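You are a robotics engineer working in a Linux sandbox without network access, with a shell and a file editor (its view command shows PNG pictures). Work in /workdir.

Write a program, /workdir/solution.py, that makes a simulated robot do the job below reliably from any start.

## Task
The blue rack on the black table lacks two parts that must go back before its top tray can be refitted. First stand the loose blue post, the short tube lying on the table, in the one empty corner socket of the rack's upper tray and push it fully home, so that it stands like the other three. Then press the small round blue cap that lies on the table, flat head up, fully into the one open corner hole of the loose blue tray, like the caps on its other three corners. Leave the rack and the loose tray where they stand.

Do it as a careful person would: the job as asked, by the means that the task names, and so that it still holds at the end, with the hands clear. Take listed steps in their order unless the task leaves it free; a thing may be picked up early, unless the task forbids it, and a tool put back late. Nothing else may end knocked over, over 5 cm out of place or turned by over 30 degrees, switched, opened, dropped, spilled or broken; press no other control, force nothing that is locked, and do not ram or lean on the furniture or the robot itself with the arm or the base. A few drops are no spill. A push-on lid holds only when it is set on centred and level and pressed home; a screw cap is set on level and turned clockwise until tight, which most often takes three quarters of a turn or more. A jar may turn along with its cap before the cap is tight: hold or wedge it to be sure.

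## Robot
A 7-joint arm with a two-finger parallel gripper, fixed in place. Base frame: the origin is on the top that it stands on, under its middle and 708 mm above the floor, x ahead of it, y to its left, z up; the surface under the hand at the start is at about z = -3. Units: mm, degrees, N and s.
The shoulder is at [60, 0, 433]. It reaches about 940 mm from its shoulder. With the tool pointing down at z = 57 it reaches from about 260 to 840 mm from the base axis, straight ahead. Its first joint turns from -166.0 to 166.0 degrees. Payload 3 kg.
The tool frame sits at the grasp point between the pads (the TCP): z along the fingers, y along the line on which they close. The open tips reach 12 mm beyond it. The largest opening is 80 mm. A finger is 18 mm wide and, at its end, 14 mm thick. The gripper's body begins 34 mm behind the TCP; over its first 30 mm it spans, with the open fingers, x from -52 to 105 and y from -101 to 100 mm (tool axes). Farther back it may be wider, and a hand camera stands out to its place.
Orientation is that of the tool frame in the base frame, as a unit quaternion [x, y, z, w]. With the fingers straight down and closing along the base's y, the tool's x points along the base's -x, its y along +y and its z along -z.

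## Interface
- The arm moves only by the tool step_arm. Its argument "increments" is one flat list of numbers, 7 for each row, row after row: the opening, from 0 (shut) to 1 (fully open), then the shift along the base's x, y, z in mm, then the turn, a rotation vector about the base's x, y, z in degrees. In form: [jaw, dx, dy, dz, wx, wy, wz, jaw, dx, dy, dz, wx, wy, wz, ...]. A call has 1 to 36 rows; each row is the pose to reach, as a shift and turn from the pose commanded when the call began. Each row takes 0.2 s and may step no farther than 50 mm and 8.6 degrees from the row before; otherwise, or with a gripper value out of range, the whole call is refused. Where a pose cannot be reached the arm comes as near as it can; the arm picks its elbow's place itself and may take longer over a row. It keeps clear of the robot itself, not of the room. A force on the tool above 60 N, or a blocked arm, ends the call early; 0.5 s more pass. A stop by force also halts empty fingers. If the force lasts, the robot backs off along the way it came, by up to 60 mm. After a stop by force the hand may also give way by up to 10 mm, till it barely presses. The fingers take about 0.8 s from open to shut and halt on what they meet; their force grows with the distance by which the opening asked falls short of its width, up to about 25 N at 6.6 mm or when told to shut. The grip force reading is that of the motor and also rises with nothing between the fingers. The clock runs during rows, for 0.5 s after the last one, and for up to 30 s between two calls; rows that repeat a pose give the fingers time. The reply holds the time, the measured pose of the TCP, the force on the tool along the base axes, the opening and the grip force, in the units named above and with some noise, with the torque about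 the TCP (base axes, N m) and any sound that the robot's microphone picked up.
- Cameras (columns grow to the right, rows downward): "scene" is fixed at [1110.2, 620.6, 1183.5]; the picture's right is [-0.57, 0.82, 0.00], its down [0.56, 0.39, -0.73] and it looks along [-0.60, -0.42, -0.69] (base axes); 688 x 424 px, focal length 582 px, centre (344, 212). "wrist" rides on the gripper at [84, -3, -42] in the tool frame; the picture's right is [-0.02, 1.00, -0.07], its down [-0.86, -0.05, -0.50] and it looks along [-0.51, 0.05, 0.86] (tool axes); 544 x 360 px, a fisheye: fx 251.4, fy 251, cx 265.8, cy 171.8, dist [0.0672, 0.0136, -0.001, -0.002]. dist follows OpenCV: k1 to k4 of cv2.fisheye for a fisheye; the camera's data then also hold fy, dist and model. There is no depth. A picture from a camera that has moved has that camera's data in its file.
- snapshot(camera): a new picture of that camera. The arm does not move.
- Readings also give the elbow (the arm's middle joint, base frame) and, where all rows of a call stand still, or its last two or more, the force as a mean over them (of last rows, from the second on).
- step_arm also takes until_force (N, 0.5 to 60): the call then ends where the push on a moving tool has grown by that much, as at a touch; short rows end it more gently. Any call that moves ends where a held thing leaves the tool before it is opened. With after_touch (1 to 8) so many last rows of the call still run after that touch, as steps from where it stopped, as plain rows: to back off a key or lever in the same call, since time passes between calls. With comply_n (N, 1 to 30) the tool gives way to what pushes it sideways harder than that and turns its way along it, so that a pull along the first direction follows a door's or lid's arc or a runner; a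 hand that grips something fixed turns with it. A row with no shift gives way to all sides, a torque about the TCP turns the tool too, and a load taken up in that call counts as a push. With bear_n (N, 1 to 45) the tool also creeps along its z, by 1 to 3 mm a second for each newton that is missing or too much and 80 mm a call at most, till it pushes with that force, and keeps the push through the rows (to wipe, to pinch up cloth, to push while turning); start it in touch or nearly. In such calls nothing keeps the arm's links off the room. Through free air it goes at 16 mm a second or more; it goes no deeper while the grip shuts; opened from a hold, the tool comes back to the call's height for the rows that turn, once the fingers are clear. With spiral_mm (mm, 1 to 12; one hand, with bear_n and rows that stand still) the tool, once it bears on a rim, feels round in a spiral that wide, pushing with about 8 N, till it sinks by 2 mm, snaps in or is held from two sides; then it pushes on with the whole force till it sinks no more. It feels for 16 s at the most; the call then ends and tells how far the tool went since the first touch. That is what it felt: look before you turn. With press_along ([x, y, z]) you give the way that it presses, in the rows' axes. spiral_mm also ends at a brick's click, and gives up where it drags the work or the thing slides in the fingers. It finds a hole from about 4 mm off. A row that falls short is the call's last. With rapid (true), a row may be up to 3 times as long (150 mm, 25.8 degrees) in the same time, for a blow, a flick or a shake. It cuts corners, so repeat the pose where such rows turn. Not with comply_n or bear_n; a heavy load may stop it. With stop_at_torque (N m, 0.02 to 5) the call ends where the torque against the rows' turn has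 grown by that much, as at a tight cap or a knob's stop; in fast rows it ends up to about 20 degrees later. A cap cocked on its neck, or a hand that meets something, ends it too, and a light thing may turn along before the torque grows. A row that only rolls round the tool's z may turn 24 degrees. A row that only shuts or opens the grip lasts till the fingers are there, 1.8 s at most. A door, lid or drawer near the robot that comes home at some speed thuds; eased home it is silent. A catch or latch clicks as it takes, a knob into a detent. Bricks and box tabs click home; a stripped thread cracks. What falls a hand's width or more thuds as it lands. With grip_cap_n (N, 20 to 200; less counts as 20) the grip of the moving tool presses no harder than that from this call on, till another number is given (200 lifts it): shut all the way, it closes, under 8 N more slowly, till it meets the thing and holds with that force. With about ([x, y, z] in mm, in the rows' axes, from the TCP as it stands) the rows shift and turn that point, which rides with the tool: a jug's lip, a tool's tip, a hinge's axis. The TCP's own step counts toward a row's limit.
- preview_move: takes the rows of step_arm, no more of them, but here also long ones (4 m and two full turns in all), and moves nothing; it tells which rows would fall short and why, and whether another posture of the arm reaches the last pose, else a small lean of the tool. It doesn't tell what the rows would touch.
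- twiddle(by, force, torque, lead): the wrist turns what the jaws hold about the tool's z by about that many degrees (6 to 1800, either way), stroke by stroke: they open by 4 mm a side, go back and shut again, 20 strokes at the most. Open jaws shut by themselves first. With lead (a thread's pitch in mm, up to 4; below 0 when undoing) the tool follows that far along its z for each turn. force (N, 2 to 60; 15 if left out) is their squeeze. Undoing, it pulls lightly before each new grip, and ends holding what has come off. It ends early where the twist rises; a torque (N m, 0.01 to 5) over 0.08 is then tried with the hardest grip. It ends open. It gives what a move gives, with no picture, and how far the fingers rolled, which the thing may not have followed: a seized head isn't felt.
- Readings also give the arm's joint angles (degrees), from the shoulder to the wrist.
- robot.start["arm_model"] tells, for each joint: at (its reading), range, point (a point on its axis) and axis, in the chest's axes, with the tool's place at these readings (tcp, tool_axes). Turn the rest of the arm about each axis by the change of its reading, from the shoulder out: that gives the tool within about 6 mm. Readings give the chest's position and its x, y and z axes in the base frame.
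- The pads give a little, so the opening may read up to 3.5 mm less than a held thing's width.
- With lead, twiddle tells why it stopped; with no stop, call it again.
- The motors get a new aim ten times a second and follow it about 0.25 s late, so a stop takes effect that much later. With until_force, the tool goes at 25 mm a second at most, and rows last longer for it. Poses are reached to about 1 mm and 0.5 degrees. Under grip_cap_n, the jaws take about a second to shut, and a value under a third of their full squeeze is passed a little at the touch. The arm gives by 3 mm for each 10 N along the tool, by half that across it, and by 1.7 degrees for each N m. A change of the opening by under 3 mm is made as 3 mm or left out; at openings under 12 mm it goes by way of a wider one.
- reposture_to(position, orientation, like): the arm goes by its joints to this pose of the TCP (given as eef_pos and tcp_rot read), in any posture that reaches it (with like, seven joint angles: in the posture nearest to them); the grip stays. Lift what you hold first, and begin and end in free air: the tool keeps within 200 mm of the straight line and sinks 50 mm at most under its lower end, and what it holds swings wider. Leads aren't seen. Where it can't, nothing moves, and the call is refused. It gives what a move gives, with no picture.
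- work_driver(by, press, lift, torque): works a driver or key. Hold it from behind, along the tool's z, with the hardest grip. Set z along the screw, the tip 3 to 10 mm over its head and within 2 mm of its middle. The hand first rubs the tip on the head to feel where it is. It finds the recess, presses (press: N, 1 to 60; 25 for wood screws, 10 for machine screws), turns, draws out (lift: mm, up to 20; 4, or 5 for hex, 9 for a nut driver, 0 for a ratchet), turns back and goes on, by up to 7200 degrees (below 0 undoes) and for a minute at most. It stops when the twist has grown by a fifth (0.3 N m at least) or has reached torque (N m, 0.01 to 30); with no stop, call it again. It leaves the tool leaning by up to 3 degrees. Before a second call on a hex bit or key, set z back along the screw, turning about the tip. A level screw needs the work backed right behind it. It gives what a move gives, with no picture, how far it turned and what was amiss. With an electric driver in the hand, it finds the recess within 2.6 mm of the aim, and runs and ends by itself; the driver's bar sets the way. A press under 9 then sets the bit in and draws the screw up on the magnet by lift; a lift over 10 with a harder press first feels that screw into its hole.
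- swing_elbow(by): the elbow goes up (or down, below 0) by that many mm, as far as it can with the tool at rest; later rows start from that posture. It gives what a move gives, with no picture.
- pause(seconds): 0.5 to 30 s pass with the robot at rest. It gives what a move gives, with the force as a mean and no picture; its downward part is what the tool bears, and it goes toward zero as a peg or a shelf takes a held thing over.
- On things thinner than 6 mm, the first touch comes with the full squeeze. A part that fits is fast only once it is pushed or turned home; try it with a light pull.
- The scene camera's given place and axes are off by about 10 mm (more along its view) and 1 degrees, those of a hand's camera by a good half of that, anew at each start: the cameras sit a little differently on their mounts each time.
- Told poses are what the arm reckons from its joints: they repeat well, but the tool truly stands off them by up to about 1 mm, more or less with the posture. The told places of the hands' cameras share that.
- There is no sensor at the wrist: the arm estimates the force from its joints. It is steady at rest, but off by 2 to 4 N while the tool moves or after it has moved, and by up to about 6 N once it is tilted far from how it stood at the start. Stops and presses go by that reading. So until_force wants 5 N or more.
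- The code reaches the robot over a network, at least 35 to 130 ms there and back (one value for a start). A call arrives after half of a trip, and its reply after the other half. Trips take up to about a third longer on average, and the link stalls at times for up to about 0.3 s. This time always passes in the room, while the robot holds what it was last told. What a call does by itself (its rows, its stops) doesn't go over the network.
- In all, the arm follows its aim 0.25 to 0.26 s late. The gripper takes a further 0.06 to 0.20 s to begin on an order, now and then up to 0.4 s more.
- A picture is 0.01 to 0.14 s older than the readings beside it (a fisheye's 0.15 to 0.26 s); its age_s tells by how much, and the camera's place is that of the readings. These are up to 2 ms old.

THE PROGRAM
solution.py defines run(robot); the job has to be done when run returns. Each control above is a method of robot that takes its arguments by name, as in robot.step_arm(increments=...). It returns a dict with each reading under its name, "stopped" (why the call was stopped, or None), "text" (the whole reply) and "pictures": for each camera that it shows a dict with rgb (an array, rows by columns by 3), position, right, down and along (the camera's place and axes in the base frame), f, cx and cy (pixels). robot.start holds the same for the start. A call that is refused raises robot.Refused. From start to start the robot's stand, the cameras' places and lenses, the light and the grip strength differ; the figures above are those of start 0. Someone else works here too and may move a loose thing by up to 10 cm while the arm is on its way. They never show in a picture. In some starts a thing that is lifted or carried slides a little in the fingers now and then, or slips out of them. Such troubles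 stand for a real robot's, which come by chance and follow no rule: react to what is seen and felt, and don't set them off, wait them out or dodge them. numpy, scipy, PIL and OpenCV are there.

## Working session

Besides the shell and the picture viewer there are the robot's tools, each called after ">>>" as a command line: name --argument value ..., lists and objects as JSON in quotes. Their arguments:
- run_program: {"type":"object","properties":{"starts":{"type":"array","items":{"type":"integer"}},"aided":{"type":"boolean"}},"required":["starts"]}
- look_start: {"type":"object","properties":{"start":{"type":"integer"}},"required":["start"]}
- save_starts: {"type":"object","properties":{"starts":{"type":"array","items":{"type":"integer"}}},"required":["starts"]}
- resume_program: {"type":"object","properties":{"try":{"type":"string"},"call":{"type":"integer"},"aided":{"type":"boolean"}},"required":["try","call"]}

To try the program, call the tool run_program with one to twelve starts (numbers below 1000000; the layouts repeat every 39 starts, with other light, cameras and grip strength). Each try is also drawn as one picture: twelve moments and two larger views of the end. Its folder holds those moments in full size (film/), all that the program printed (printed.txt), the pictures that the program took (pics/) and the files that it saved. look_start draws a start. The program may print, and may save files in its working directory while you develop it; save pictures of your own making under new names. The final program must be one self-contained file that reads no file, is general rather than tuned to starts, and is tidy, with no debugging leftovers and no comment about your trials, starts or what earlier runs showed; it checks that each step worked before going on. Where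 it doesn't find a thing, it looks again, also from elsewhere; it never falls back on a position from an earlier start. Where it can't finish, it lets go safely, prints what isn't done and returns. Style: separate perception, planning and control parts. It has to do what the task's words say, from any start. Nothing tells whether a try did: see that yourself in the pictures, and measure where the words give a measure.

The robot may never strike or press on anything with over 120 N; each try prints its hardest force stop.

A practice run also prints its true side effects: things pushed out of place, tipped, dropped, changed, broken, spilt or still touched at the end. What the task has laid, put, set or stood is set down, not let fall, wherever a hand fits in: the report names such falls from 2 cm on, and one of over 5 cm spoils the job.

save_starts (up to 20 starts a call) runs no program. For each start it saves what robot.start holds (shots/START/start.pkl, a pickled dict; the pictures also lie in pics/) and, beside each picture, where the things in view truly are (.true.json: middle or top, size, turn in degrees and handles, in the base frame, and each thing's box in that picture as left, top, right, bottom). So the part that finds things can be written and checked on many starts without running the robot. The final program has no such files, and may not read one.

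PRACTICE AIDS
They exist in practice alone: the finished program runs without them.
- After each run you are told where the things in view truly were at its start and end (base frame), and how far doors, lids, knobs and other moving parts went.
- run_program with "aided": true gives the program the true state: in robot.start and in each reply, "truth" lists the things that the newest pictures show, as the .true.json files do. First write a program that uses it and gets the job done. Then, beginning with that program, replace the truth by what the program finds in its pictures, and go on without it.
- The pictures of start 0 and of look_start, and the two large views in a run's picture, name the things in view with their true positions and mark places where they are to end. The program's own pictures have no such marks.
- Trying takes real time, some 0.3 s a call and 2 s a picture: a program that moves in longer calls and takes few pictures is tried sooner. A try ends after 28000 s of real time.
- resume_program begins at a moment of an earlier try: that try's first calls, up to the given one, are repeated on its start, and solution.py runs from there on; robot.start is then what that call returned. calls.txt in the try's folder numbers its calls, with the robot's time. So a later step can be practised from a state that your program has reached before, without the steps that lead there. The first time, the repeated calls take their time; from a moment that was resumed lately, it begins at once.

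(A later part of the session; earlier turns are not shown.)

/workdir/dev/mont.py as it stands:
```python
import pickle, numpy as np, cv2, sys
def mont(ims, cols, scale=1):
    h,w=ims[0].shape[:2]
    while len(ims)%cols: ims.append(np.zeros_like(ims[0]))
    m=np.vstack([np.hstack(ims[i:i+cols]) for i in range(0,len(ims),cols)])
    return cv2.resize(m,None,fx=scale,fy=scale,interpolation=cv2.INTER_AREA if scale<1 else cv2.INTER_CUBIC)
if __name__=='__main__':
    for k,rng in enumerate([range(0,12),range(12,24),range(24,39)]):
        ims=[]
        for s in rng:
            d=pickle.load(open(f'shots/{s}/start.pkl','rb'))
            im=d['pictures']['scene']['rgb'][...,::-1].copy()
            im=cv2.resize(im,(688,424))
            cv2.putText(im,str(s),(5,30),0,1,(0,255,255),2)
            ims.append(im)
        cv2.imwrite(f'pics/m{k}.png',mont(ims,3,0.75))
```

View /workdir/pics/m0.png

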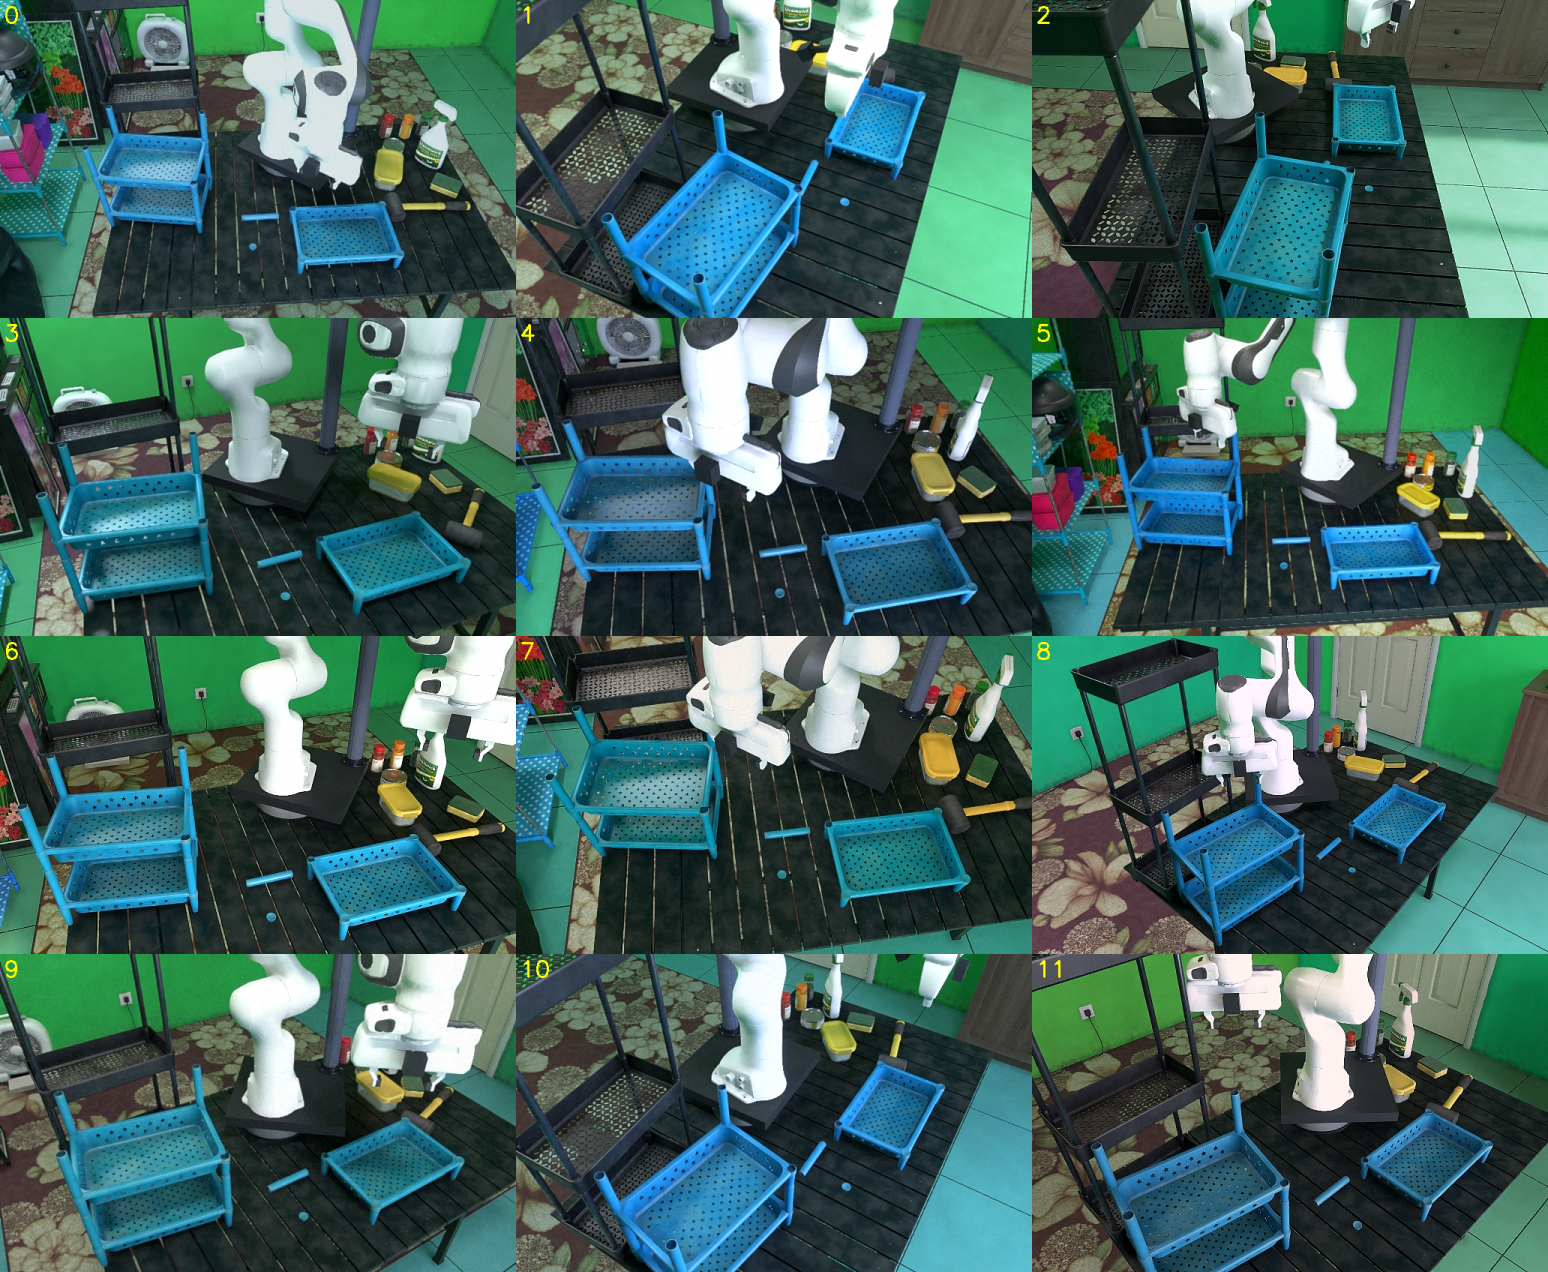

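View /workdir/pics/m1.png

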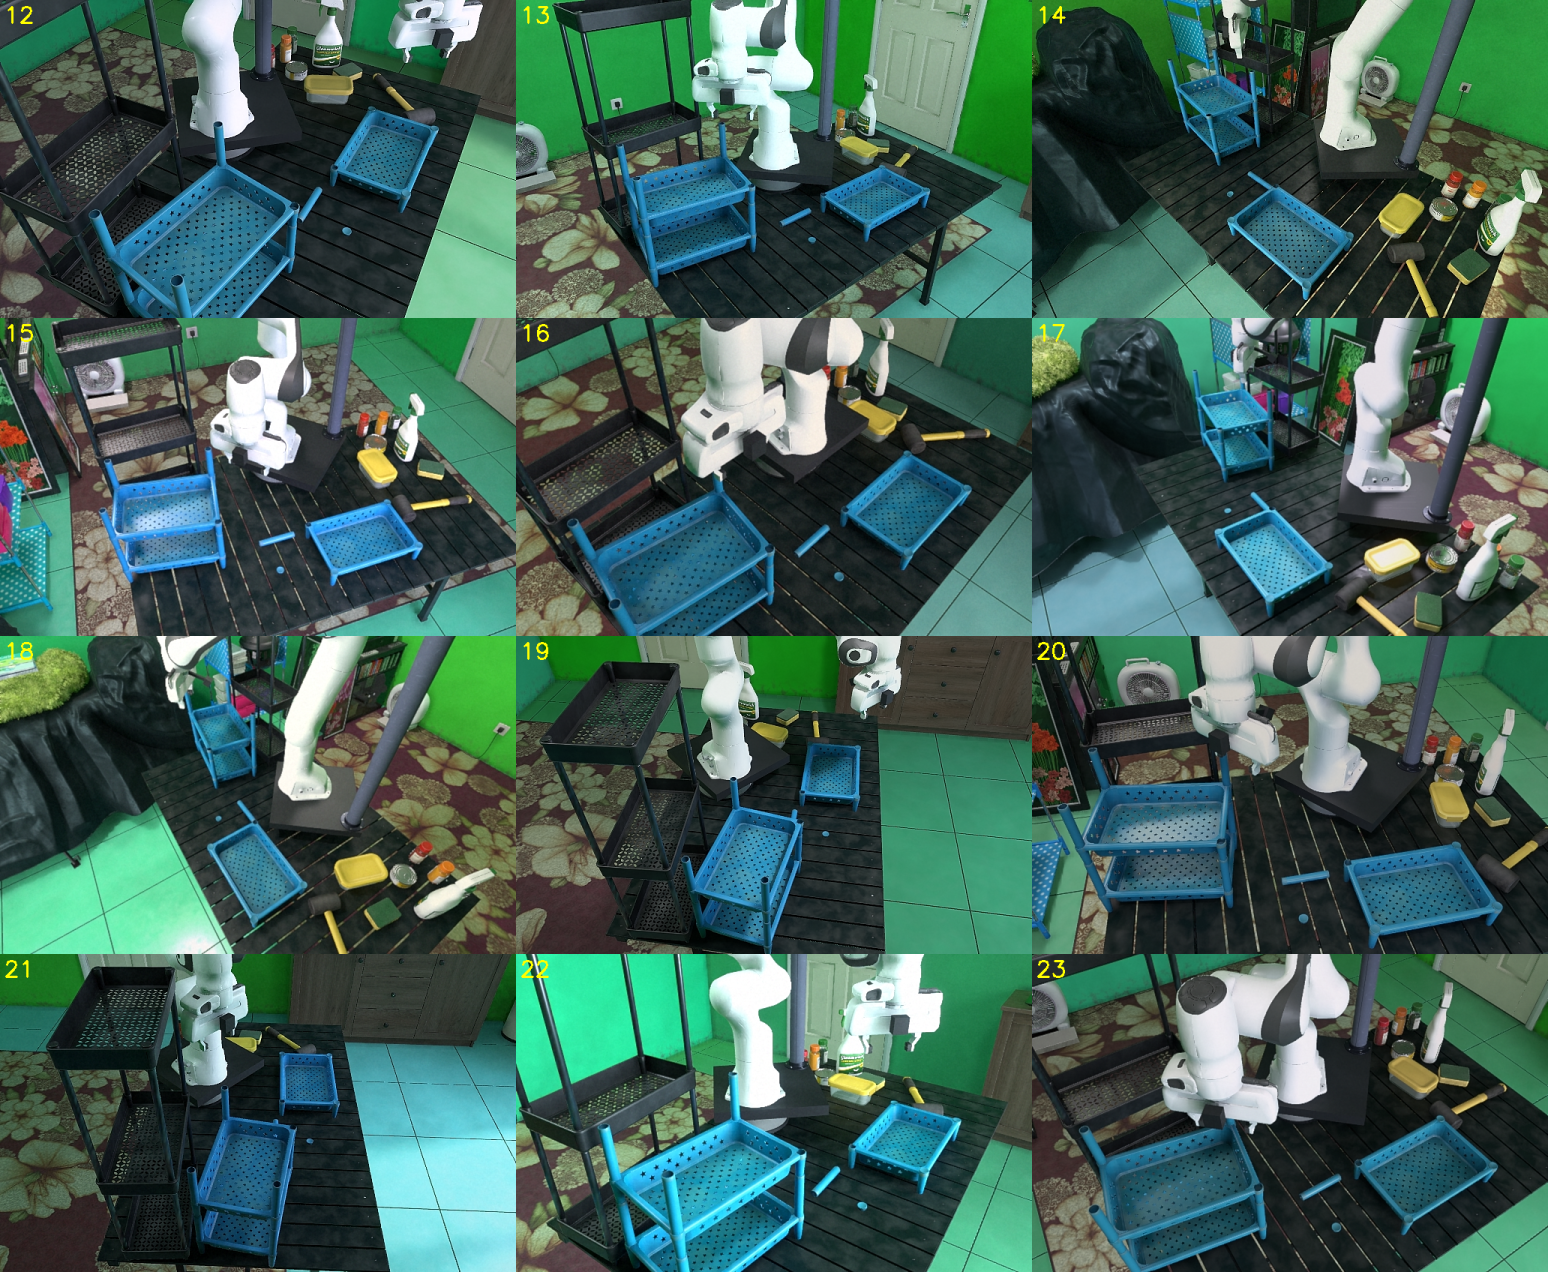

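View /workdir/pics/m2.png

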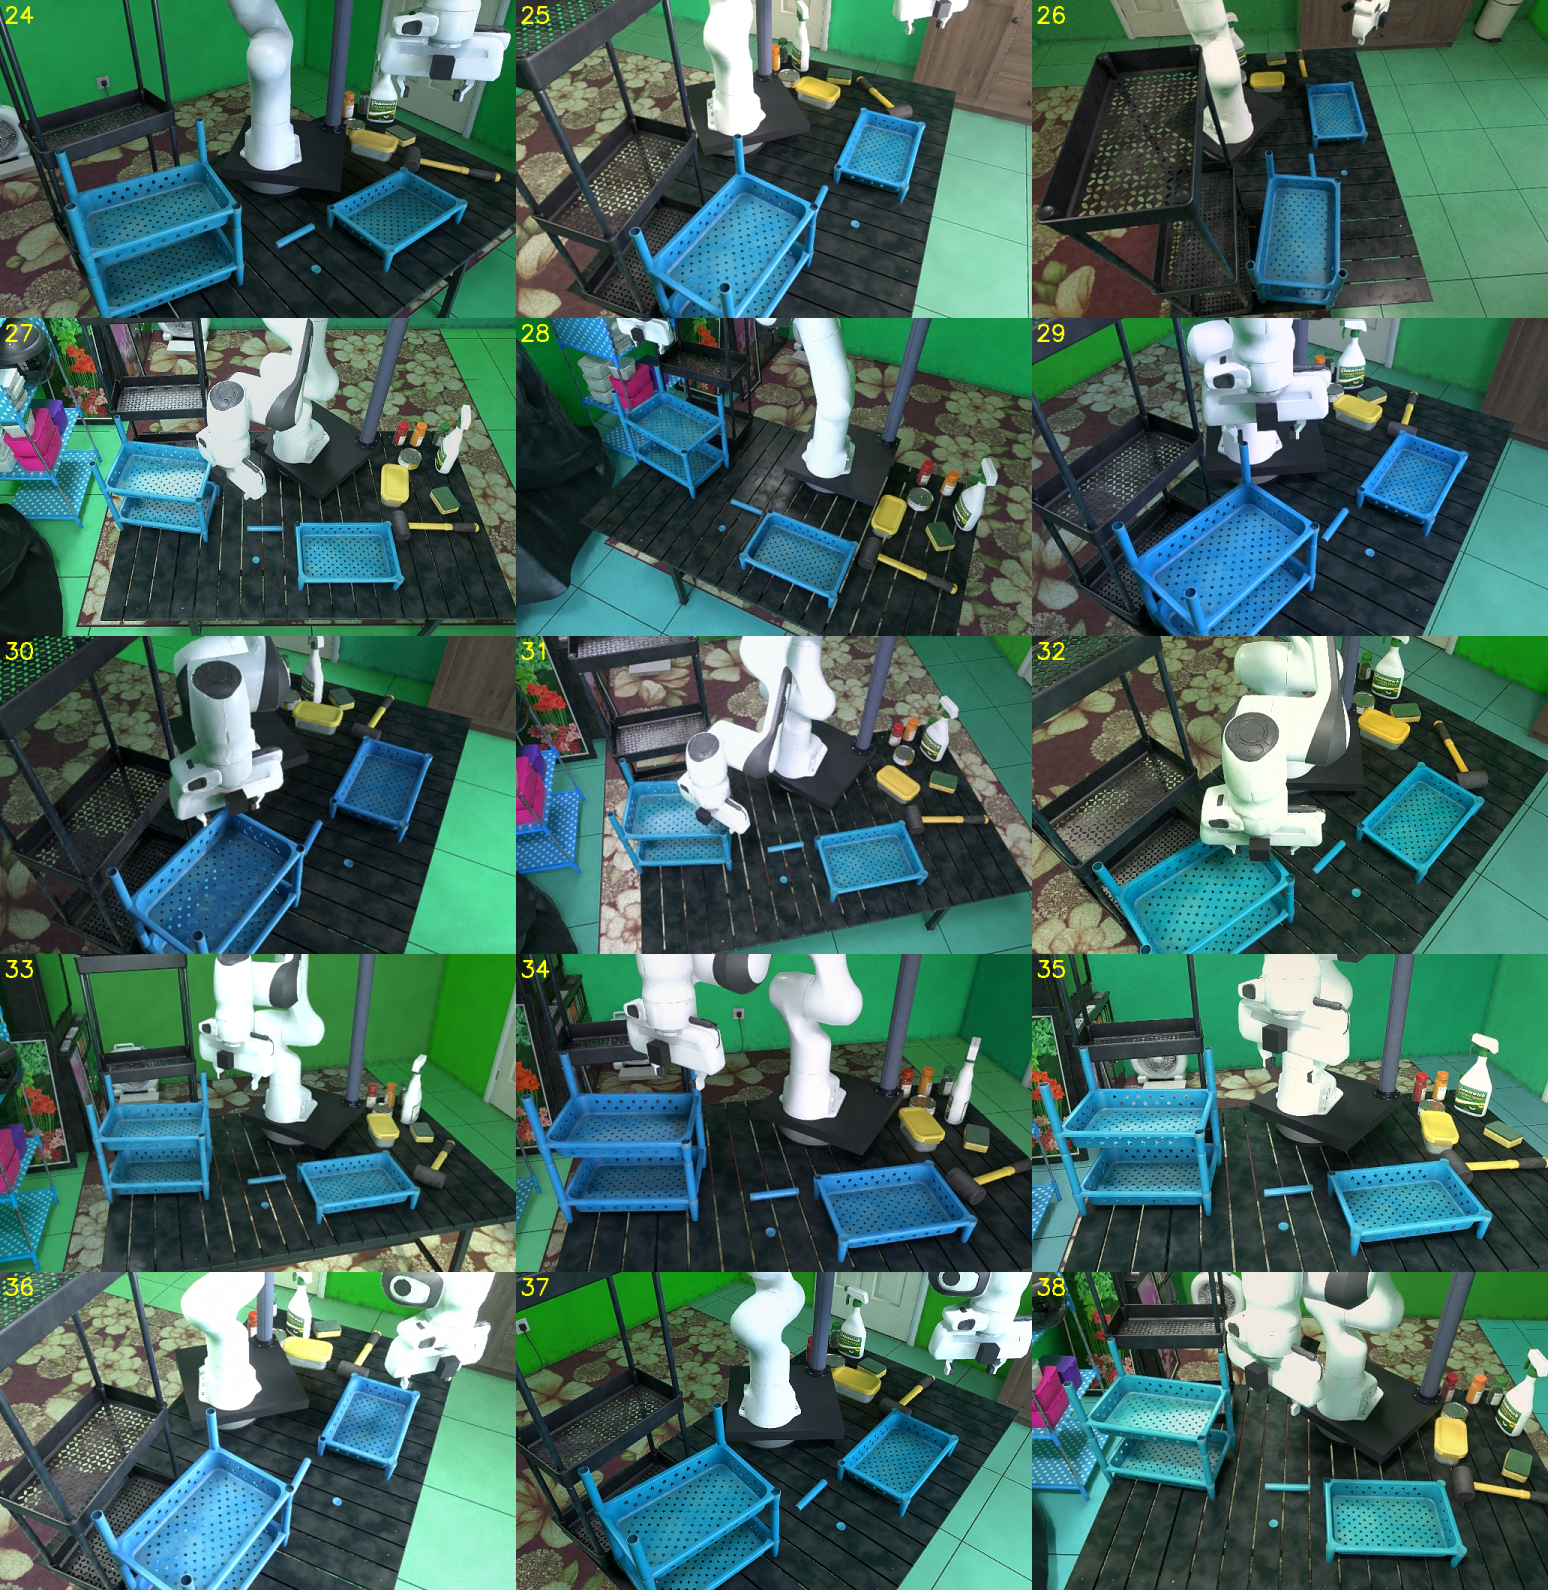

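```bash
cd /workdir; cat > /tmp/a.py <<'E'
import pickle, json, numpy as np
for s in range(39):
    d=pickle.load(open(f'shots/{s}/start.pkl','rb'))
    T=json.load(open(f'shots/{s}/pics/000_scene.true.json'))['things']+json.load(open(f'shots/{s}/pics/000_wrist.true.json'))['things']
    tray=[t for t in T if t['name']=='blue top tray'][0]; rack=[t for t in T if t['name']=='blue middle tray'][0]
    a=np.radians(tray['yaw']); R=np.array([[np.cos(a),np.sin(a)],[-np.sin(a),np.cos(a)]])
    rel=lambda p:(R@(np.array(p[:2])-tray['centre'][:2])).round().astype(int).tolist()
    post=[t for t in T if t['name']=='blue post' and t['tilt']>45]
    cap=[t for t in T if t['name']=='blue corner cap' and t['centre'][2]<30]
    w=d['pictures']['wrist']
    print(s,'tray',tray['centre'],tray['yaw'],'rack',rel(rack['centre']),(rack['yaw']-tray['yaw'])%360,'post',[(rel(p['centre']),p['yaw']-tray['yaw']) for p in post[:1]],'cap',[(rel(p['centre']),p['tilt']) for p in cap[:1]],'base',rel([0,0]), w['rgb'].shape[:2], w['f'], (w['position']-d['eef_pos']).round(), d['pictures']['scene']['rgb'].shape[:2])
E
python3 /tmp/a.py
```

```text
0 tray [245.0, 364.0, 32.0] -141.0 rack [201, 594] 351.0 post [([120, 257], 0.0)] cap [([0, 289], 0)] base [419, 129] (360, 544) 251.4 [-84.  -3.  42.] (424, 688)
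1 tray [411.0, 70.0, 32.0] -179.0 rack [200, 594] 351.0 post [([120, 257], 0.0)] cap [([0, 290], 0)] base [412, 63] (360, 544) 283.7 [-93.   2.  47.] (424, 688)
2 tray [354.0, 317.0, 31.0] -140.0 rack [203, 593] 351.0 post [([122, 257], 0.0)] cap [([2, 291], 0)] base [475, 15] (360, 544) 252.9 [-88.  -4.  45.] (424, 688)
3 tray [186.0, 466.0, 29.0] -134.0 rack [200, 595] 351.0 post [] cap [] base [464, 190] (360, 544) 260.7 [-87.  -2.  47.] (424, 688)
4 tray [280.0, 367.0, 29.0] -139.0 rack [203, 593] 351.0 post [] cap [([2, 290], 0)] base [452, 93] (360, 544) 259.1 [-90.  -4.  44.] (424, 688)
5 tray [253.0, 384.0, 29.0] -134.0 rack [196, 596] 351.0 post [] cap [] base [452, 85] (360, 544) 259.5 [-86.   5.  43.] (424, 688)
6 tray [292.0, 365.0, 34.0] -139.0 rack [199, 594] 351.0 post [] cap [] base [460, 84] (360, 544) 276.4 [-85.   0.  45.] (424, 688)
7 tray [296.0, 310.0, 31.0] -141.0 rack [201, 594] 351.0 post [([121, 257], 0.0)] cap [([1, 290], 0)] base [425, 55] (360, 544) 249.8 [-84.   3.  44.] (424, 688)
8 tray [259.0, 412.0, 30.0] -138.0 rack [200, 593] 351.0 post [] cap [] base [468, 133] (360, 544) 262.6 [-89.  -4.  45.] (424, 688)
9 tray [212.0, 344.0, 30.0] -141.0 rack [204, 592] 350.0 post [] cap [] base [381, 134] (360, 544) 269.0 [-86.  -5.  42.] (424, 688)
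10 tray [417.0, 145.0, 33.0] 178.0 rack [203, 592] 351.0 post [] cap [] base [412, 159] (360, 544) 255.7 [-90.  -1.  44.] (424, 688)
11 tray [273.0, 275.0, 28.0] -139.0 rack [199, 594] 351.0 post [] cap [] base [386, 28] (360, 544) 256.1 [-93.  -5.  47.] (424, 688)
12 tray [219.0, 451.0, 26.0] -132.0 rack [195, 594] 351.0 post [] cap [] base [482, 139] (360, 544) 244.0 [-86.  -5.  42.] (424, 688)
13 tray [158.0, 368.0, 28.0] -133.0 rack [203, 593] 351.0 post [] cap [] base [377, 135] (360, 544) 277.4 [-94.   2.  47.] (424, 688)
14 tray [264.0, 421.0, 32.0] -133.0 rack [203, 594] 351.0 post [] cap [] base [488, 94] (360, 544) 249.0 [-92.   6.  46.] (424, 688)
15 tray [248.0, 430.0, 32.0] -134.0 rack [198, 594] 351.0 post [] cap [] base [482, 120] (360, 544) 260.3 [-86.   6.  47.] (424, 688)
16 tray [403.0, 56.0, 30.0] -180.0 rack [194, 596] 351.0 post [] cap [] base [403, 56] (360, 544) 268.1 [-92.   2.  44.] (424, 688)
17 tray [329.0, 373.0, 31.0] -135.0 rack [203, 593] 351.0 post [] cap [] base [496, 31] (360, 544) 255.0 [-88.  -6.  47.] (424, 688)
18 tray [182.0, 376.0, 31.0] -139.0 rack [202, 593] 351.0 post [] cap [] base [384, 164] (360, 544) 265.8 [-89.  -2.  41.] (424, 688)
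19 tray [281.0, 316.0, 29.0] -139.0 rack [201, 594] 351.0 post [] cap [] base [419, 54] (360, 544) 269.6 [-88.   5.  42.] (424, 688)
20 tray [224.0, 397.0, 33.0] -130.0 rack [198, 595] 351.0 post [([119, 258], 0.0)] cap [([-1, 290], 0)] base [448, 84] (360, 544) 260.6 [-85.  -5.  41.] (424, 688)
21 tray [309.0, 290.0, 26.0] -139.0 rack [201, 594] 351.0 post [] cap [] base [423, 16] (360, 544) 271.0 [-91.   0.  46.] (424, 688)
22 tray [267.0, 419.0, 26.0] -132.0 rack [200, 594] 351.0 post [([120, 256], 0.0)] cap [([0, 290], 0)] base [490, 82] (360, 544) 251.9 [-82.   4.  41.] (424, 688)
23 tray [250.0, 390.0, 29.0] -138.0 rack [199, 595] 351.0 post [] cap [] base [447, 123] (360, 544) 269.6 [-94.   2.  46.] (424, 688)
24 tray [167.0, 371.0, 27.0] -132.0 rack [201, 594] 351.0 post [] cap [] base [387, 124] (360, 544) 257.3 [-89.   4.  46.] (424, 688)
25 tray [276.0, 412.0, 26.0] -133.0 rack [203, 594] 351.0 post [] cap [] base [490, 79] (360, 544) 240.2 [-88.  -2.  43.] (424, 688)
26 tray [313.0, 346.0, 30.0] -142.0 rack [199, 594] 351.0 post [] cap [] base [460, 80] (360, 544) 274.0 [-87.   0.  44.] (424, 688)
27 tray [233.0, 401.0, 32.0] -134.0 rack [199, 594] 351.0 post [] cap [] base [450, 111] (360, 544) 257.1 [-85.   2.  42.] (424, 688)
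28 tray [418.0, 52.0, 26.0] 180.0 rack [202, 593] 351.0 post [] cap [] base [418, 52] (360, 544) 264.9 [-85.   6.  47.] (424, 688)
29 tray [172.0, 471.0, 32.0] -129.0 rack [198, 595] 351.0 post [] cap [] base [474, 163] (360, 544) 247.0 [-91.  -0.  47.] (424, 688)
30 tray [296.0, 389.0, 30.0] -141.0 rack [196, 595] 351.0 post [] cap [] base [475, 116] (360, 544) 272.8 [-86.   2.  44.] (424, 688)
31 tray [218.0, 416.0, 33.0] -133.0 rack [198, 595] 351.0 post [([119, 257], 0.0)] cap [([-1, 290], 0)] base [453, 124] (360, 544) 255.5 [-88.   0.  45.] (424, 688)
32 tray [218.0, 376.0, 31.0] -131.0 rack [204, 592] 350.0 post [] cap [] base [427, 82] (360, 544) 247.2 [-86.   6.  43.] (424, 688)
33 tray [215.0, 363.0, 28.0] -133.0 rack [199, 594] 351.0 post [] cap [] base [412, 90] (360, 544) 286.4 [-88.   3.  44.] (424, 688)
34 tray [257.0, 333.0, 33.0] -137.0 rack [202, 594] 351.0 post [([121, 257], 0.0)] cap [([1, 290], 0)] base [415, 68] (360, 544) 259.1 [-88.  -3.  48.] (424, 688)
35 tray [190.0, 407.0, 26.0] -132.0 rack [198, 594] 351.0 post [] cap [([0, 290], 0)] base [430, 131] (360, 544) 283.2 [-82.   5.  42.] (424, 688)
36 tray [226.0, 386.0, 33.0] -131.0 rack [204, 592] 350.0 post [([122, 256], 0.0)] cap [([3, 290], 0)] base [440, 83] (360, 544) 253.0 [-87.  -6.  45.] (424, 688)
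37 tray [199.0, 370.0, 33.0] -133.0 rack [196, 595] 351.0 post [] cap [] base [406, 107] (360, 544) 256.5 [-89.  -3.  47.] (424, 688)
38 tray [262.0, 321.0, 26.0] -138.0 rack [202, 593] 351.0 post [] cap [([0, 290], 0)] base [409, 63] (360, 544) 261.8 [-86.   2.  43.] (424, 688)
```

```bash
cd /workdir; cat > dev/lib0.py <<'E'
import numpy as np, pickle, cv2
from scipy.spatial.transform import Rotation as Rot
def unit(v):
    v=np.asarray(v,float); return v/np.linalg.norm(v)
def frame(x,z):
    z=unit(z); x=np.asarray(x,float); x=unit(x-z*(x@z)); return np.column_stack([x,np.cross(z,x),z])
def hdir(a): return np.array([np.cos(np.radians(a)),np.sin(np.radians(a)),0.])
UP=np.array([0,0,1.])
def tool(az,tilt=0):
    """camera side toward az; tilt>0 raises the camera side"""
    t=np.radians(tilt); h=hdir(az)
    return frame(h*np.cos(t)+UP*np.sin(t), -UP*np.cos(t)+h*np.sin(t))
class Arm:
    def __init__(s,robot):
        s.r=robot; s.last=robot.start; s.jaw=1.0 if robot.start['finger_force']<5 else 0.0; s.shots=[]
    @property
    def p(s): return np.array(s.last['eef_pos'],float)
    @property
    def R(s): return Rot.from_quat(s.last['tcp_rot']).as_matrix()
    def show(s,tag=''):
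        l=s.last; print(tag,'t',l['time'],'p',l['eef_pos'],'F',l['contact_force'],'T',l['torque'],'gap',l['finger_gap'],l['finger_force'],'q',l['joint angles'],'elb',l['elbow'],'stop',l['stopped'])
    def move(s,p=None,R=None,jaw=None,step=40,turn=8,hold=0,**kw):
        if jaw is not None: s.jaw=jaw
        d=np.zeros(3) if p is None else np.asarray(p,float)-s.p
        w=np.zeros(3) if R is None else Rot.from_matrix(R@s.R.T).as_rotvec(degrees=True)
        n=max(1,int(np.ceil(max(np.linalg.norm(d)/step,np.linalg.norm(w)/turn))))
        done=0
        while done<n:
            k=min(n-done,36-hold)
            rows=[[s.jaw,*(d*i/n),*(w*i/n)] for i in range(1,k+1)]
            done+=k
            if done==n: rows+=[rows[-1]]*hold
            s.last=s.r.step_arm(increments=[float(v) for r in rows for v in r],**kw)
            if s.last['stopped']: break
        return s.last
    def snap(s,tag,cam='wrist'):
        r=s.r.snapshot(camera=cam)
        s.shots.append(dict(tag=tag,reply=r,last={k:v for k,v in s.last.items() if k!='pictures'}))
        return r
    def save(s): pickle.dump(s.shots,open('shots.pkl','wb'))
def layout(robot):
    T=robot.start['truth']
    if isinstance(T,dict): T=T.get('things',T)
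    tray=[t for t in T if t['name']=='blue top tray'][0]; rack=[t for t in T if t['name']=='blue middle tray'][0]
    d=np.array(rack['centre'])-tray['centre']
    yaw=np.degrees(np.arctan2(d[1],d[0])-np.arctan2(594,200))
    z0=tray['centre'][2]-35
    o=np.array([*tray['centre'][:2],z0]); ex,ey=hdir(yaw),hdir(yaw+90)
    W=lambda x,y,z:o+x*ex+y*ey+z*UP
    return yaw,W
E
cat > dev/e1.py <<'E'
def run(robot):
    a=Arm(robot); yaw,W=layout(robot)
    print(robot.start['truth'])
    r=a.move(W(100,250,420)); print(r['text']); print(r.keys(), r['pictures'].keys())
    a.move(W(60,280,400),tool(yaw,30)); a.show('over'); r=a.snap('over'); print(r['text'], r.keys())
    a.move(W(120,257,150),tool(yaw-90,0)); a.show('post'); a.snap('post')
    a.move(W(120,277,70),tool(yaw-90,15)); a.show('post2'); a.snap('post2')
    a.move(W(120,257,150),tool(yaw-90,0))
    a.move(W(98,150,110),tool(yaw-90,0)); a.show('hole'); a.snap('hole')
    a.move(W(0,290,130),tool(yaw,0)); 
    a.move(W(0,290,40),tool(yaw,0)); a.show('cap'); a.snap('cap')
    a.move(W(0,290,400),tool(yaw-45,0)); 
    a.move(W(79,462,400),tool(yaw-90,0)); a.show('sock'); a.snap('sock')
    a.move(W(79,462,280),tool(yaw-135,0)); a.show('sock2'); a.snap('sock2'); a.snap('sc','scene')
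    a.move(W(79,462,400),tool(yaw-135,0))
    a.move(W(79,462,400),tool(yaw-135,-75)); a.show('side')
    a.move(W(79,462,335),tool(yaw-135,-75)); a.show('side'); a.snap('side'); a.snap('sc','scene')
    a.save()
E
cat dev/lib0.py dev/e1.py > solution.py
cat > /tmp/a.py <<'E'
import pickle, json, numpy as np
for s in range(39):
    d=pickle.load(open(f'shots/{s}/start.pkl','rb'))
    T=json.load(open(f'shots/{s}/pics/000_scene.true.json'))['things']
    tray=[t for t in T if t['name']=='blue top tray'][0]
    a=np.radians(tray['yaw']); R=np.array([[np.cos(a),np.sin(a)],[-np.sin(a),np.cos(a)]])
    bp=R.T@[380,454]+tray['centre'][:2]
    e=np.array(d['eef_pos'])
    print(s,(R@(e[:2]-tray['centre'][:2])).round(),round(e[2]-tray['foot_top_z'][0]),'blk',(bp-e[:2]).round(),end=' | ' if s%2==0 else '\n')
E
python3 /tmp/a.py
```

```text
0 [-66. 127.] 389 blk [-140. -535.] | 1 [ 25. 355.] 433 blk [-353. -105.]
2 [ 31. 239.] 444 blk [-129. -389.] | 3 [-48.  66.] 416 blk [ -18. -577.]
4 [ -9. 398.] 442 blk [-257. -298.] | 5 [ 86. 491.] 413 blk [-231. -186.]
6 [-60. -42.] 445 blk [  -7. -663.] | 7 [ 87. 366.] 417 blk [-172. -253.]
8 [236. 525.] 382 blk [-154.  -44.] | 9 [-102.  178.] 441 blk [-201. -518.]
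10 [-13. -22.] 442 blk [-409. -462.] | 11 [341. 361.] 470 blk [ 32. -95.]
12 [-31.  -7.] 374 blk [  68. -614.] | 13 [135. 477.] 443 blk [-184. -164.]
14 [253. 454.] 428 blk [-87. -92.] | 15 [ 63. 365.] 450 blk [-156. -290.]
16 [151. 460.] 439 blk [-229.    6.] | 17 [222. 490.] 402 blk [-137.  -86.]
18 [ 60. 549.] 431 blk [-304. -138.] | 19 [-116.   61.] 382 blk [-117. -622.]
20 [135. 406.] 408 blk [-121. -219.] | 21 [292. 381.] 477 blk [ -18. -112.]
22 [ 18. 195.] 392 blk [ -50. -442.] | 23 [131. 491.] 415 blk [-210. -139.]
24 [-109.  142.] 477 blk [ -95. -572.] | 25 [-30. -67.] 442 blk [ 102. -655.]
26 [-84. -16.] 405 blk [ -76. -656.] | 27 [-28. 345.] 454 blk [-205. -370.]
28 [297. 713.] 443 blk [-83. 259.] | 29 [154. 507.] 476 blk [-183. -142.]
30 [192. 534.] 373 blk [-196.  -56.] | 31 [ 25. 470.] 386 blk [-253. -249.]
32 [100. 508.] 406 blk [-225. -176.] | 33 [-60. 372.] 471 blk [-240. -377.]
34 [ 65. 458.] 405 blk [-233. -212.] | 35 [-71. 288.] 442 blk [-179. -446.]
36 [-103.  176.] 383 blk [-107. -547.] | 37 [-112.   24.] 409 blk [ -21. -653.]
38 [-25. 279.] 452 blk [-184. -401.] | 
```

>>> run_program --starts '[0]' --aided true

```text
start 0: the program ran to its end; ended at 29 s after 24 calls; force stops 0; side effects: none; picture: runs/003_start0/film.png
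truly, at the start (base frame, mm): blue middle tray middle [462.0, -224.0, 200.0], turned -150.0 degrees; blue top tray middle [245.0, 364.0, 32.0], turned -141.0 degrees; blue corner cap middle [415.0, 309.0, 64.0], turned -141.0 degrees; blue corner cap middle [427.0, 139.0, 2.0], turned -141.0 degrees; blue corner cap middle [227.0, 543.0, 64.0], turned -141.0 degrees; blue post middle [313.0, 89.0, 7.0], turned -141.0 degrees
truly, at the end (base frame, mm): blue middle tray middle [462.0, -224.0, 200.0], turned -150.0 degrees; blue top tray middle [245.0, 364.0, 32.0], turned -141.0 degrees; blue post middle [302.0, -142.0, 284.0], turned -150.0 degrees; blue post middle [472.0, -45.0, 116.0], turned -150.0 degrees; blue post middle [302.0, -142.0, 116.0], turned -150.0 degrees; blue post middle [621.0, -305.0, 284.0], turned -150.0 degrees; long black post middle [234.0, -227.0, 486.0], turned -138.0 degrees; short black post middle [234.0, -227.0, 169.0], turned -138.0 degrees; blue bottom tray middle [462.0, -224.0, 32.0], turned -150.0 degrees; blue post middle [451.0, -402.0, 284.0], turned -150.0 degrees; blue post middle [621.0, -305.0, 116.0], turned -150.0 degrees; blue corner cap middle [427.0, 139.0, 2.0], turned -141.0 degrees; blue post middle [313.0, 89.0, 7.0], turned -141.0 degrees; black middle tray middle [277.0, -389.0, 310.0], turned -138.0 degrees; long black post middle [434.0, -446.0, 486.0], turned -138.0 degrees; short black post middle [434.0, -446.0, 169.0], turned -138.0 degrees
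w': -141.0, 'tilt': 0, 'foot_top_z': [59.0, 69.0]}, {'name': 'blue post', 'centre': [313.0, 89.0, 7.0], 'size': [20.0, 20.0, 126.0], 'yaw': -141.0, 'tilt': 90, 'foot_top_z': [-3.0, 16.0]}]
time: 1.9
eef_pos: [323.4, 106.8, 416.4]
tcp_rot: [0.0, 1.0, 0.001, 0.0]
contact_force: [1.7, 1.2, -0.5]
torque: [-0.19, 0.19, -0.07]
finger_gap: 80.0
finger_force: 0.0
joint angles: [31.6, -50.6, -9.1, 163.2, -7.6, 67.2, 28.7]
elbow: [-97.0, -112.0, 697.0]
joints allow a turn about the tool's z of: [110.0, -290.0]
chest position: [-0.1, 0.0, 432.9]
chest axes: [[1.0, 0.0, 0.0], [0.0, 1.0, 0.0], [0.0, 0.0, 1.0]]
dict_keys(['stopped', 'text', 'time', 'eef_pos', 'tcp_rot', 'contact_force', 'torque', 'finger_gap', 'finger_force', 'joint angles', 'elbow', "joints allow a turn about the tool's z of", 'chest position', 'chest axes', 'truth', 'pictures']) dict_keys([])
over t 3.9 p [374.1, 108.0, 397.8] F [-0.4, -0.5, -0.3] T [-0.13, -0.01, 0.03] gap 80.0 0.2 q [41.1, -17.7, -16.7, 139.7, -11.1, 86.9, -9.0] elb [60.0, -31.1, 758.1] stop None
taken dict_keys(['stopped', 'text', 'taken', 'truth', 'pictures'])
post t 9.0 p [314.0, 88.1, 146.7] F [0.5, 0.3, -0.1] T [-0.03, 0.09, -0.06] gap 80.0 0.1 q [-64.7, -31.3, 110.4, 167.5, 89.0, 28.9, 11.2] elb [49.1, 203.8, 688.0] stop None
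post2 t 10.3 p [324.9, 73.1, 66.9] F [-0.9, 0.0, -0.5] T [0.0, -0.06, -0.19] gap 80.0 0.1 q [-96.3, -46.9, 128.4, 156.2, 99.5, 51.3, -9.7] elb [152.9, 256.9, 612.1] stop None
hole t 12.9 p [262.2, 185.9, 106.8] F [-0.5, 0.8, -1.2] T [-0.11, -0.01, 0.0] gap 80.0 0.1 q [-59.4, -35.1, 128.5, 161.5, 100.0, 27.2, 24.5] elb [1.9, 226.0, 661.9] stop None
cap t 17.5 p [426.6, 137.5, 36.0] F [-0.5, 0.2, -0.6] T [-0.03, 0.04, -0.08] gap 80.0 0.0 q [-92.7, -59.0, 133.0, 138.4, 98.4, 39.2, -81.4] elb [133.8, 297.0, 548.2] stop None
sock t 22.1 p [473.4, -45.0, 396.9] F [0.8, 0.2, -0.5] T [0.07, 0.13, -0.09] gap 80.0 0.0 q [-77.1, -48.7, 63.3, 142.1, 45.0, 72.1, 9.2] elb [83.8, 223.9, 669.9] stop None
sock2 t 24.1 p [473.3, -45.5, 276.9] F [0.0, -1.0, -0.3] T [0.15, 0.06, -0.06] gap 80.0 0.1 q [-87.7, -52.4, 84.4, 147.2, 63.0, 61.8, 46.3] elb [131.8, 247.9, 632.0] stop None
side t 28.3 p [473.1, -45.0, 396.4] F [-0.5, -3.1, 0.5] T [-0.02, -0.01, 0.14] gap 80.0 0.1 q [-73.6, -86.4, 89.3, 142.7, 13.2, 60.5, 84.0] elb [50.1, 325.9, 453.9] stop None
side t 29.2 p [473.8, -45.5, 332.2] F [-0.6, -1.5, 1.7] T [-0.01, -0.07, 0.05] gap 80.0 0.0 q [-74.8, -83.3, 97.6, 142.9, 13.9, 56.9, 92.3] elb [56.0, 326.1, 458.9] stop None
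```

```bash
cd /workdir; ls runs/003_start0 runs/003_start0/pics; cat > dev/view.py <<'E'
import sys,pickle,cv2,numpy as np
sys.path.insert(0,'dev')
from mont import mont
S=pickle.load(open(sys.argv[1]+'/shots.pkl','rb'))
ims=[]
for s in S:
    for c,p in s['reply']['pictures'].items():
        im=cv2.resize(p['rgb'][...,::-1].copy(),(544,360)); cv2.putText(im,s['tag'],(5,20),0,.7,(0,255,255),2); ims.append(im)
cv2.imwrite('pics/v.png',mont(ims,3,1))
E
python3 dev/view.py runs/003_start0
```

```text
runs/003_start0:
calls.txt
film
film.png
pics
printed.txt
shots.pkl
solution.py

runs/003_start0/pics:
000_scene.json
000_scene.png
000_wrist.json
000_wrist.png
003_wrist.json
003_wrist.png
006_wrist.json
006_wrist.png
008_wrist.json
008_wrist.png
011_wrist.json
011_wrist.png
015_wrist.json
015_wrist.png
019_wrist.json
019_wrist.png
021_wrist.json
021_wrist.png
022_scene.json
022_scene.png
026_wrist.json
026_wrist.png
028_scene.json
028_scene.png
```

View /workdir/pics/v.png

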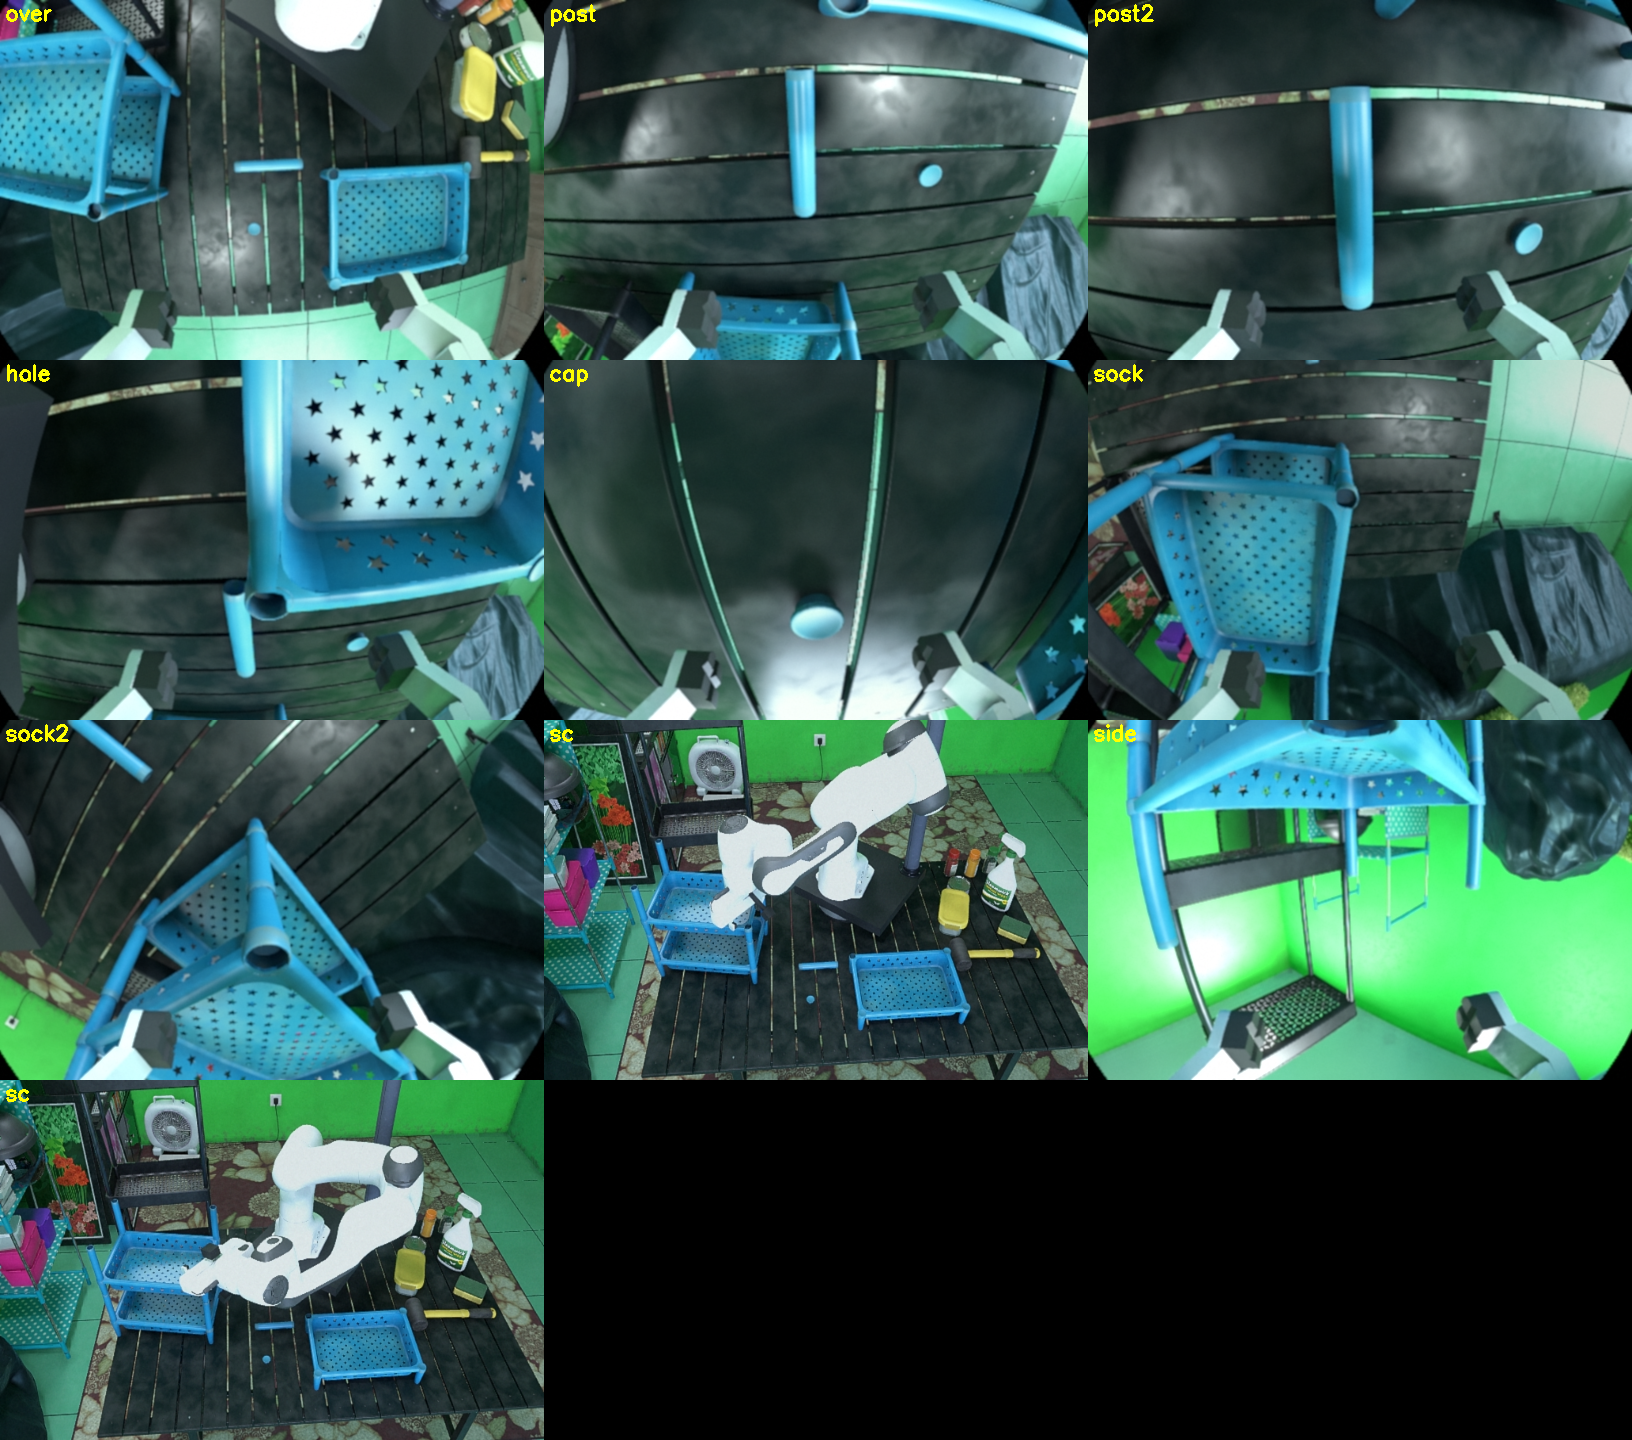

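View /workdir/runs/003_start0/film.png

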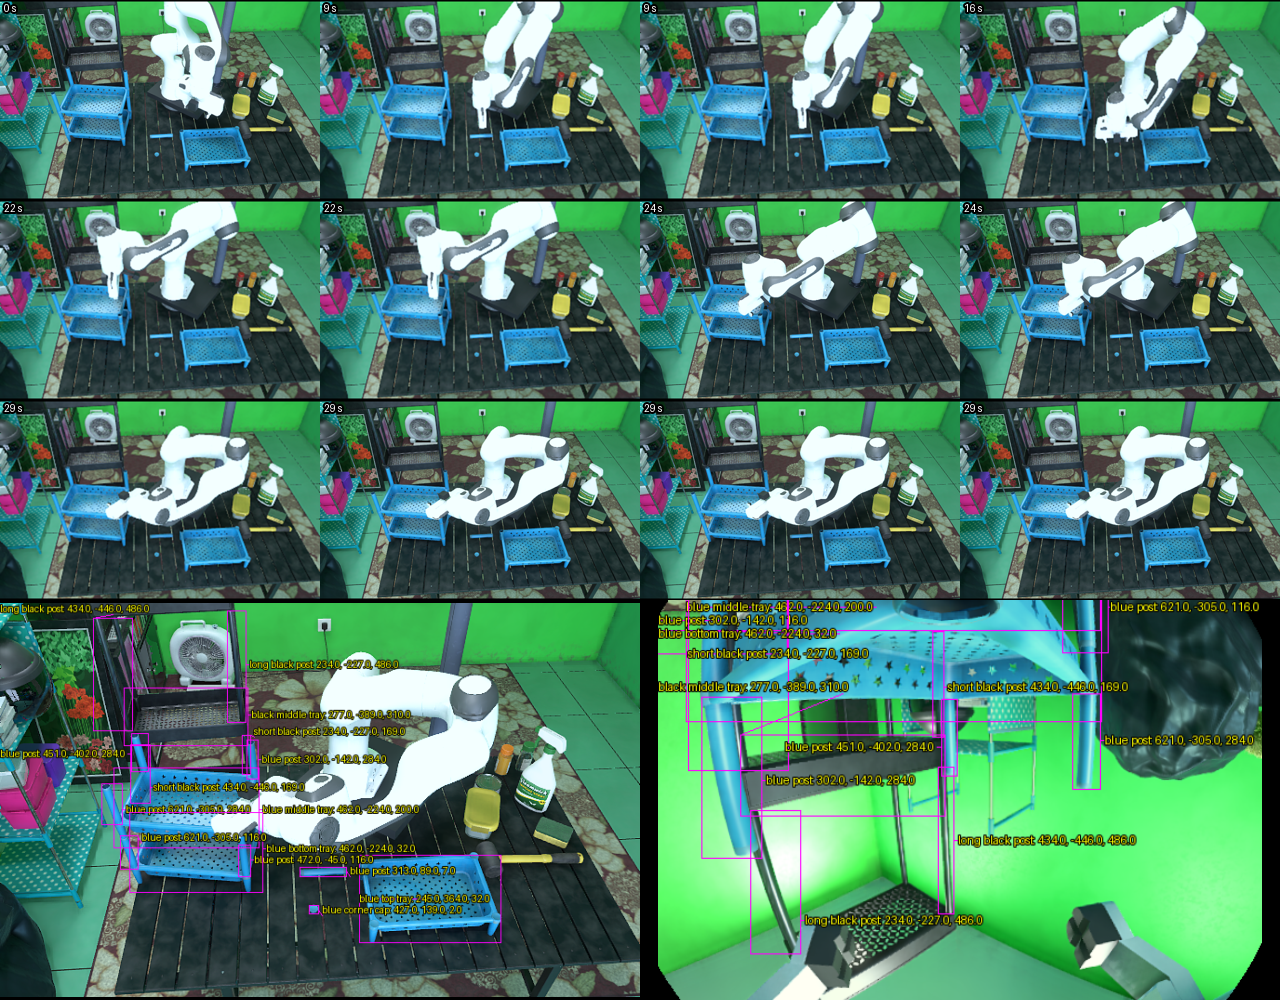

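```bash
cd /workdir; cat > /tmp/a.py <<'E'
import sys,pickle,cv2,numpy as np
sys.path.insert(0,'dev')
from mont import mont
S={s['tag']:s for s in pickle.load(open('runs/003_start0/shots.pkl','rb'))}
def crop(tag,x,y,r=45):
    im=S[tag]['reply']['pictures']['wrist']['rgb'][...,::-1]
    return cv2.resize(im[y-r:y+r,x-r:x+r],(400,400),interpolation=cv2.INTER_CUBIC)
ims=[crop('hole',262,240),crop('sock2',265,228),crop('cap',273,255),crop('post2',264,100),crop('post2',266,290),crop('sock',258,135,22),crop('post',386,175,22),crop('cap',145,310)]
cv2.imwrite('pics/v.png',mont(ims,4,1))
E
python3 /tmp/a.py; cat runs/003_start0/calls.txt | head -5 | cut -c1-300
```

```text
1 1.9 s step_arm
2 3.9 s step_arm
3 4.0 s snapshot
4 9.0 s step_arm
5 9.1 s snapshot
```

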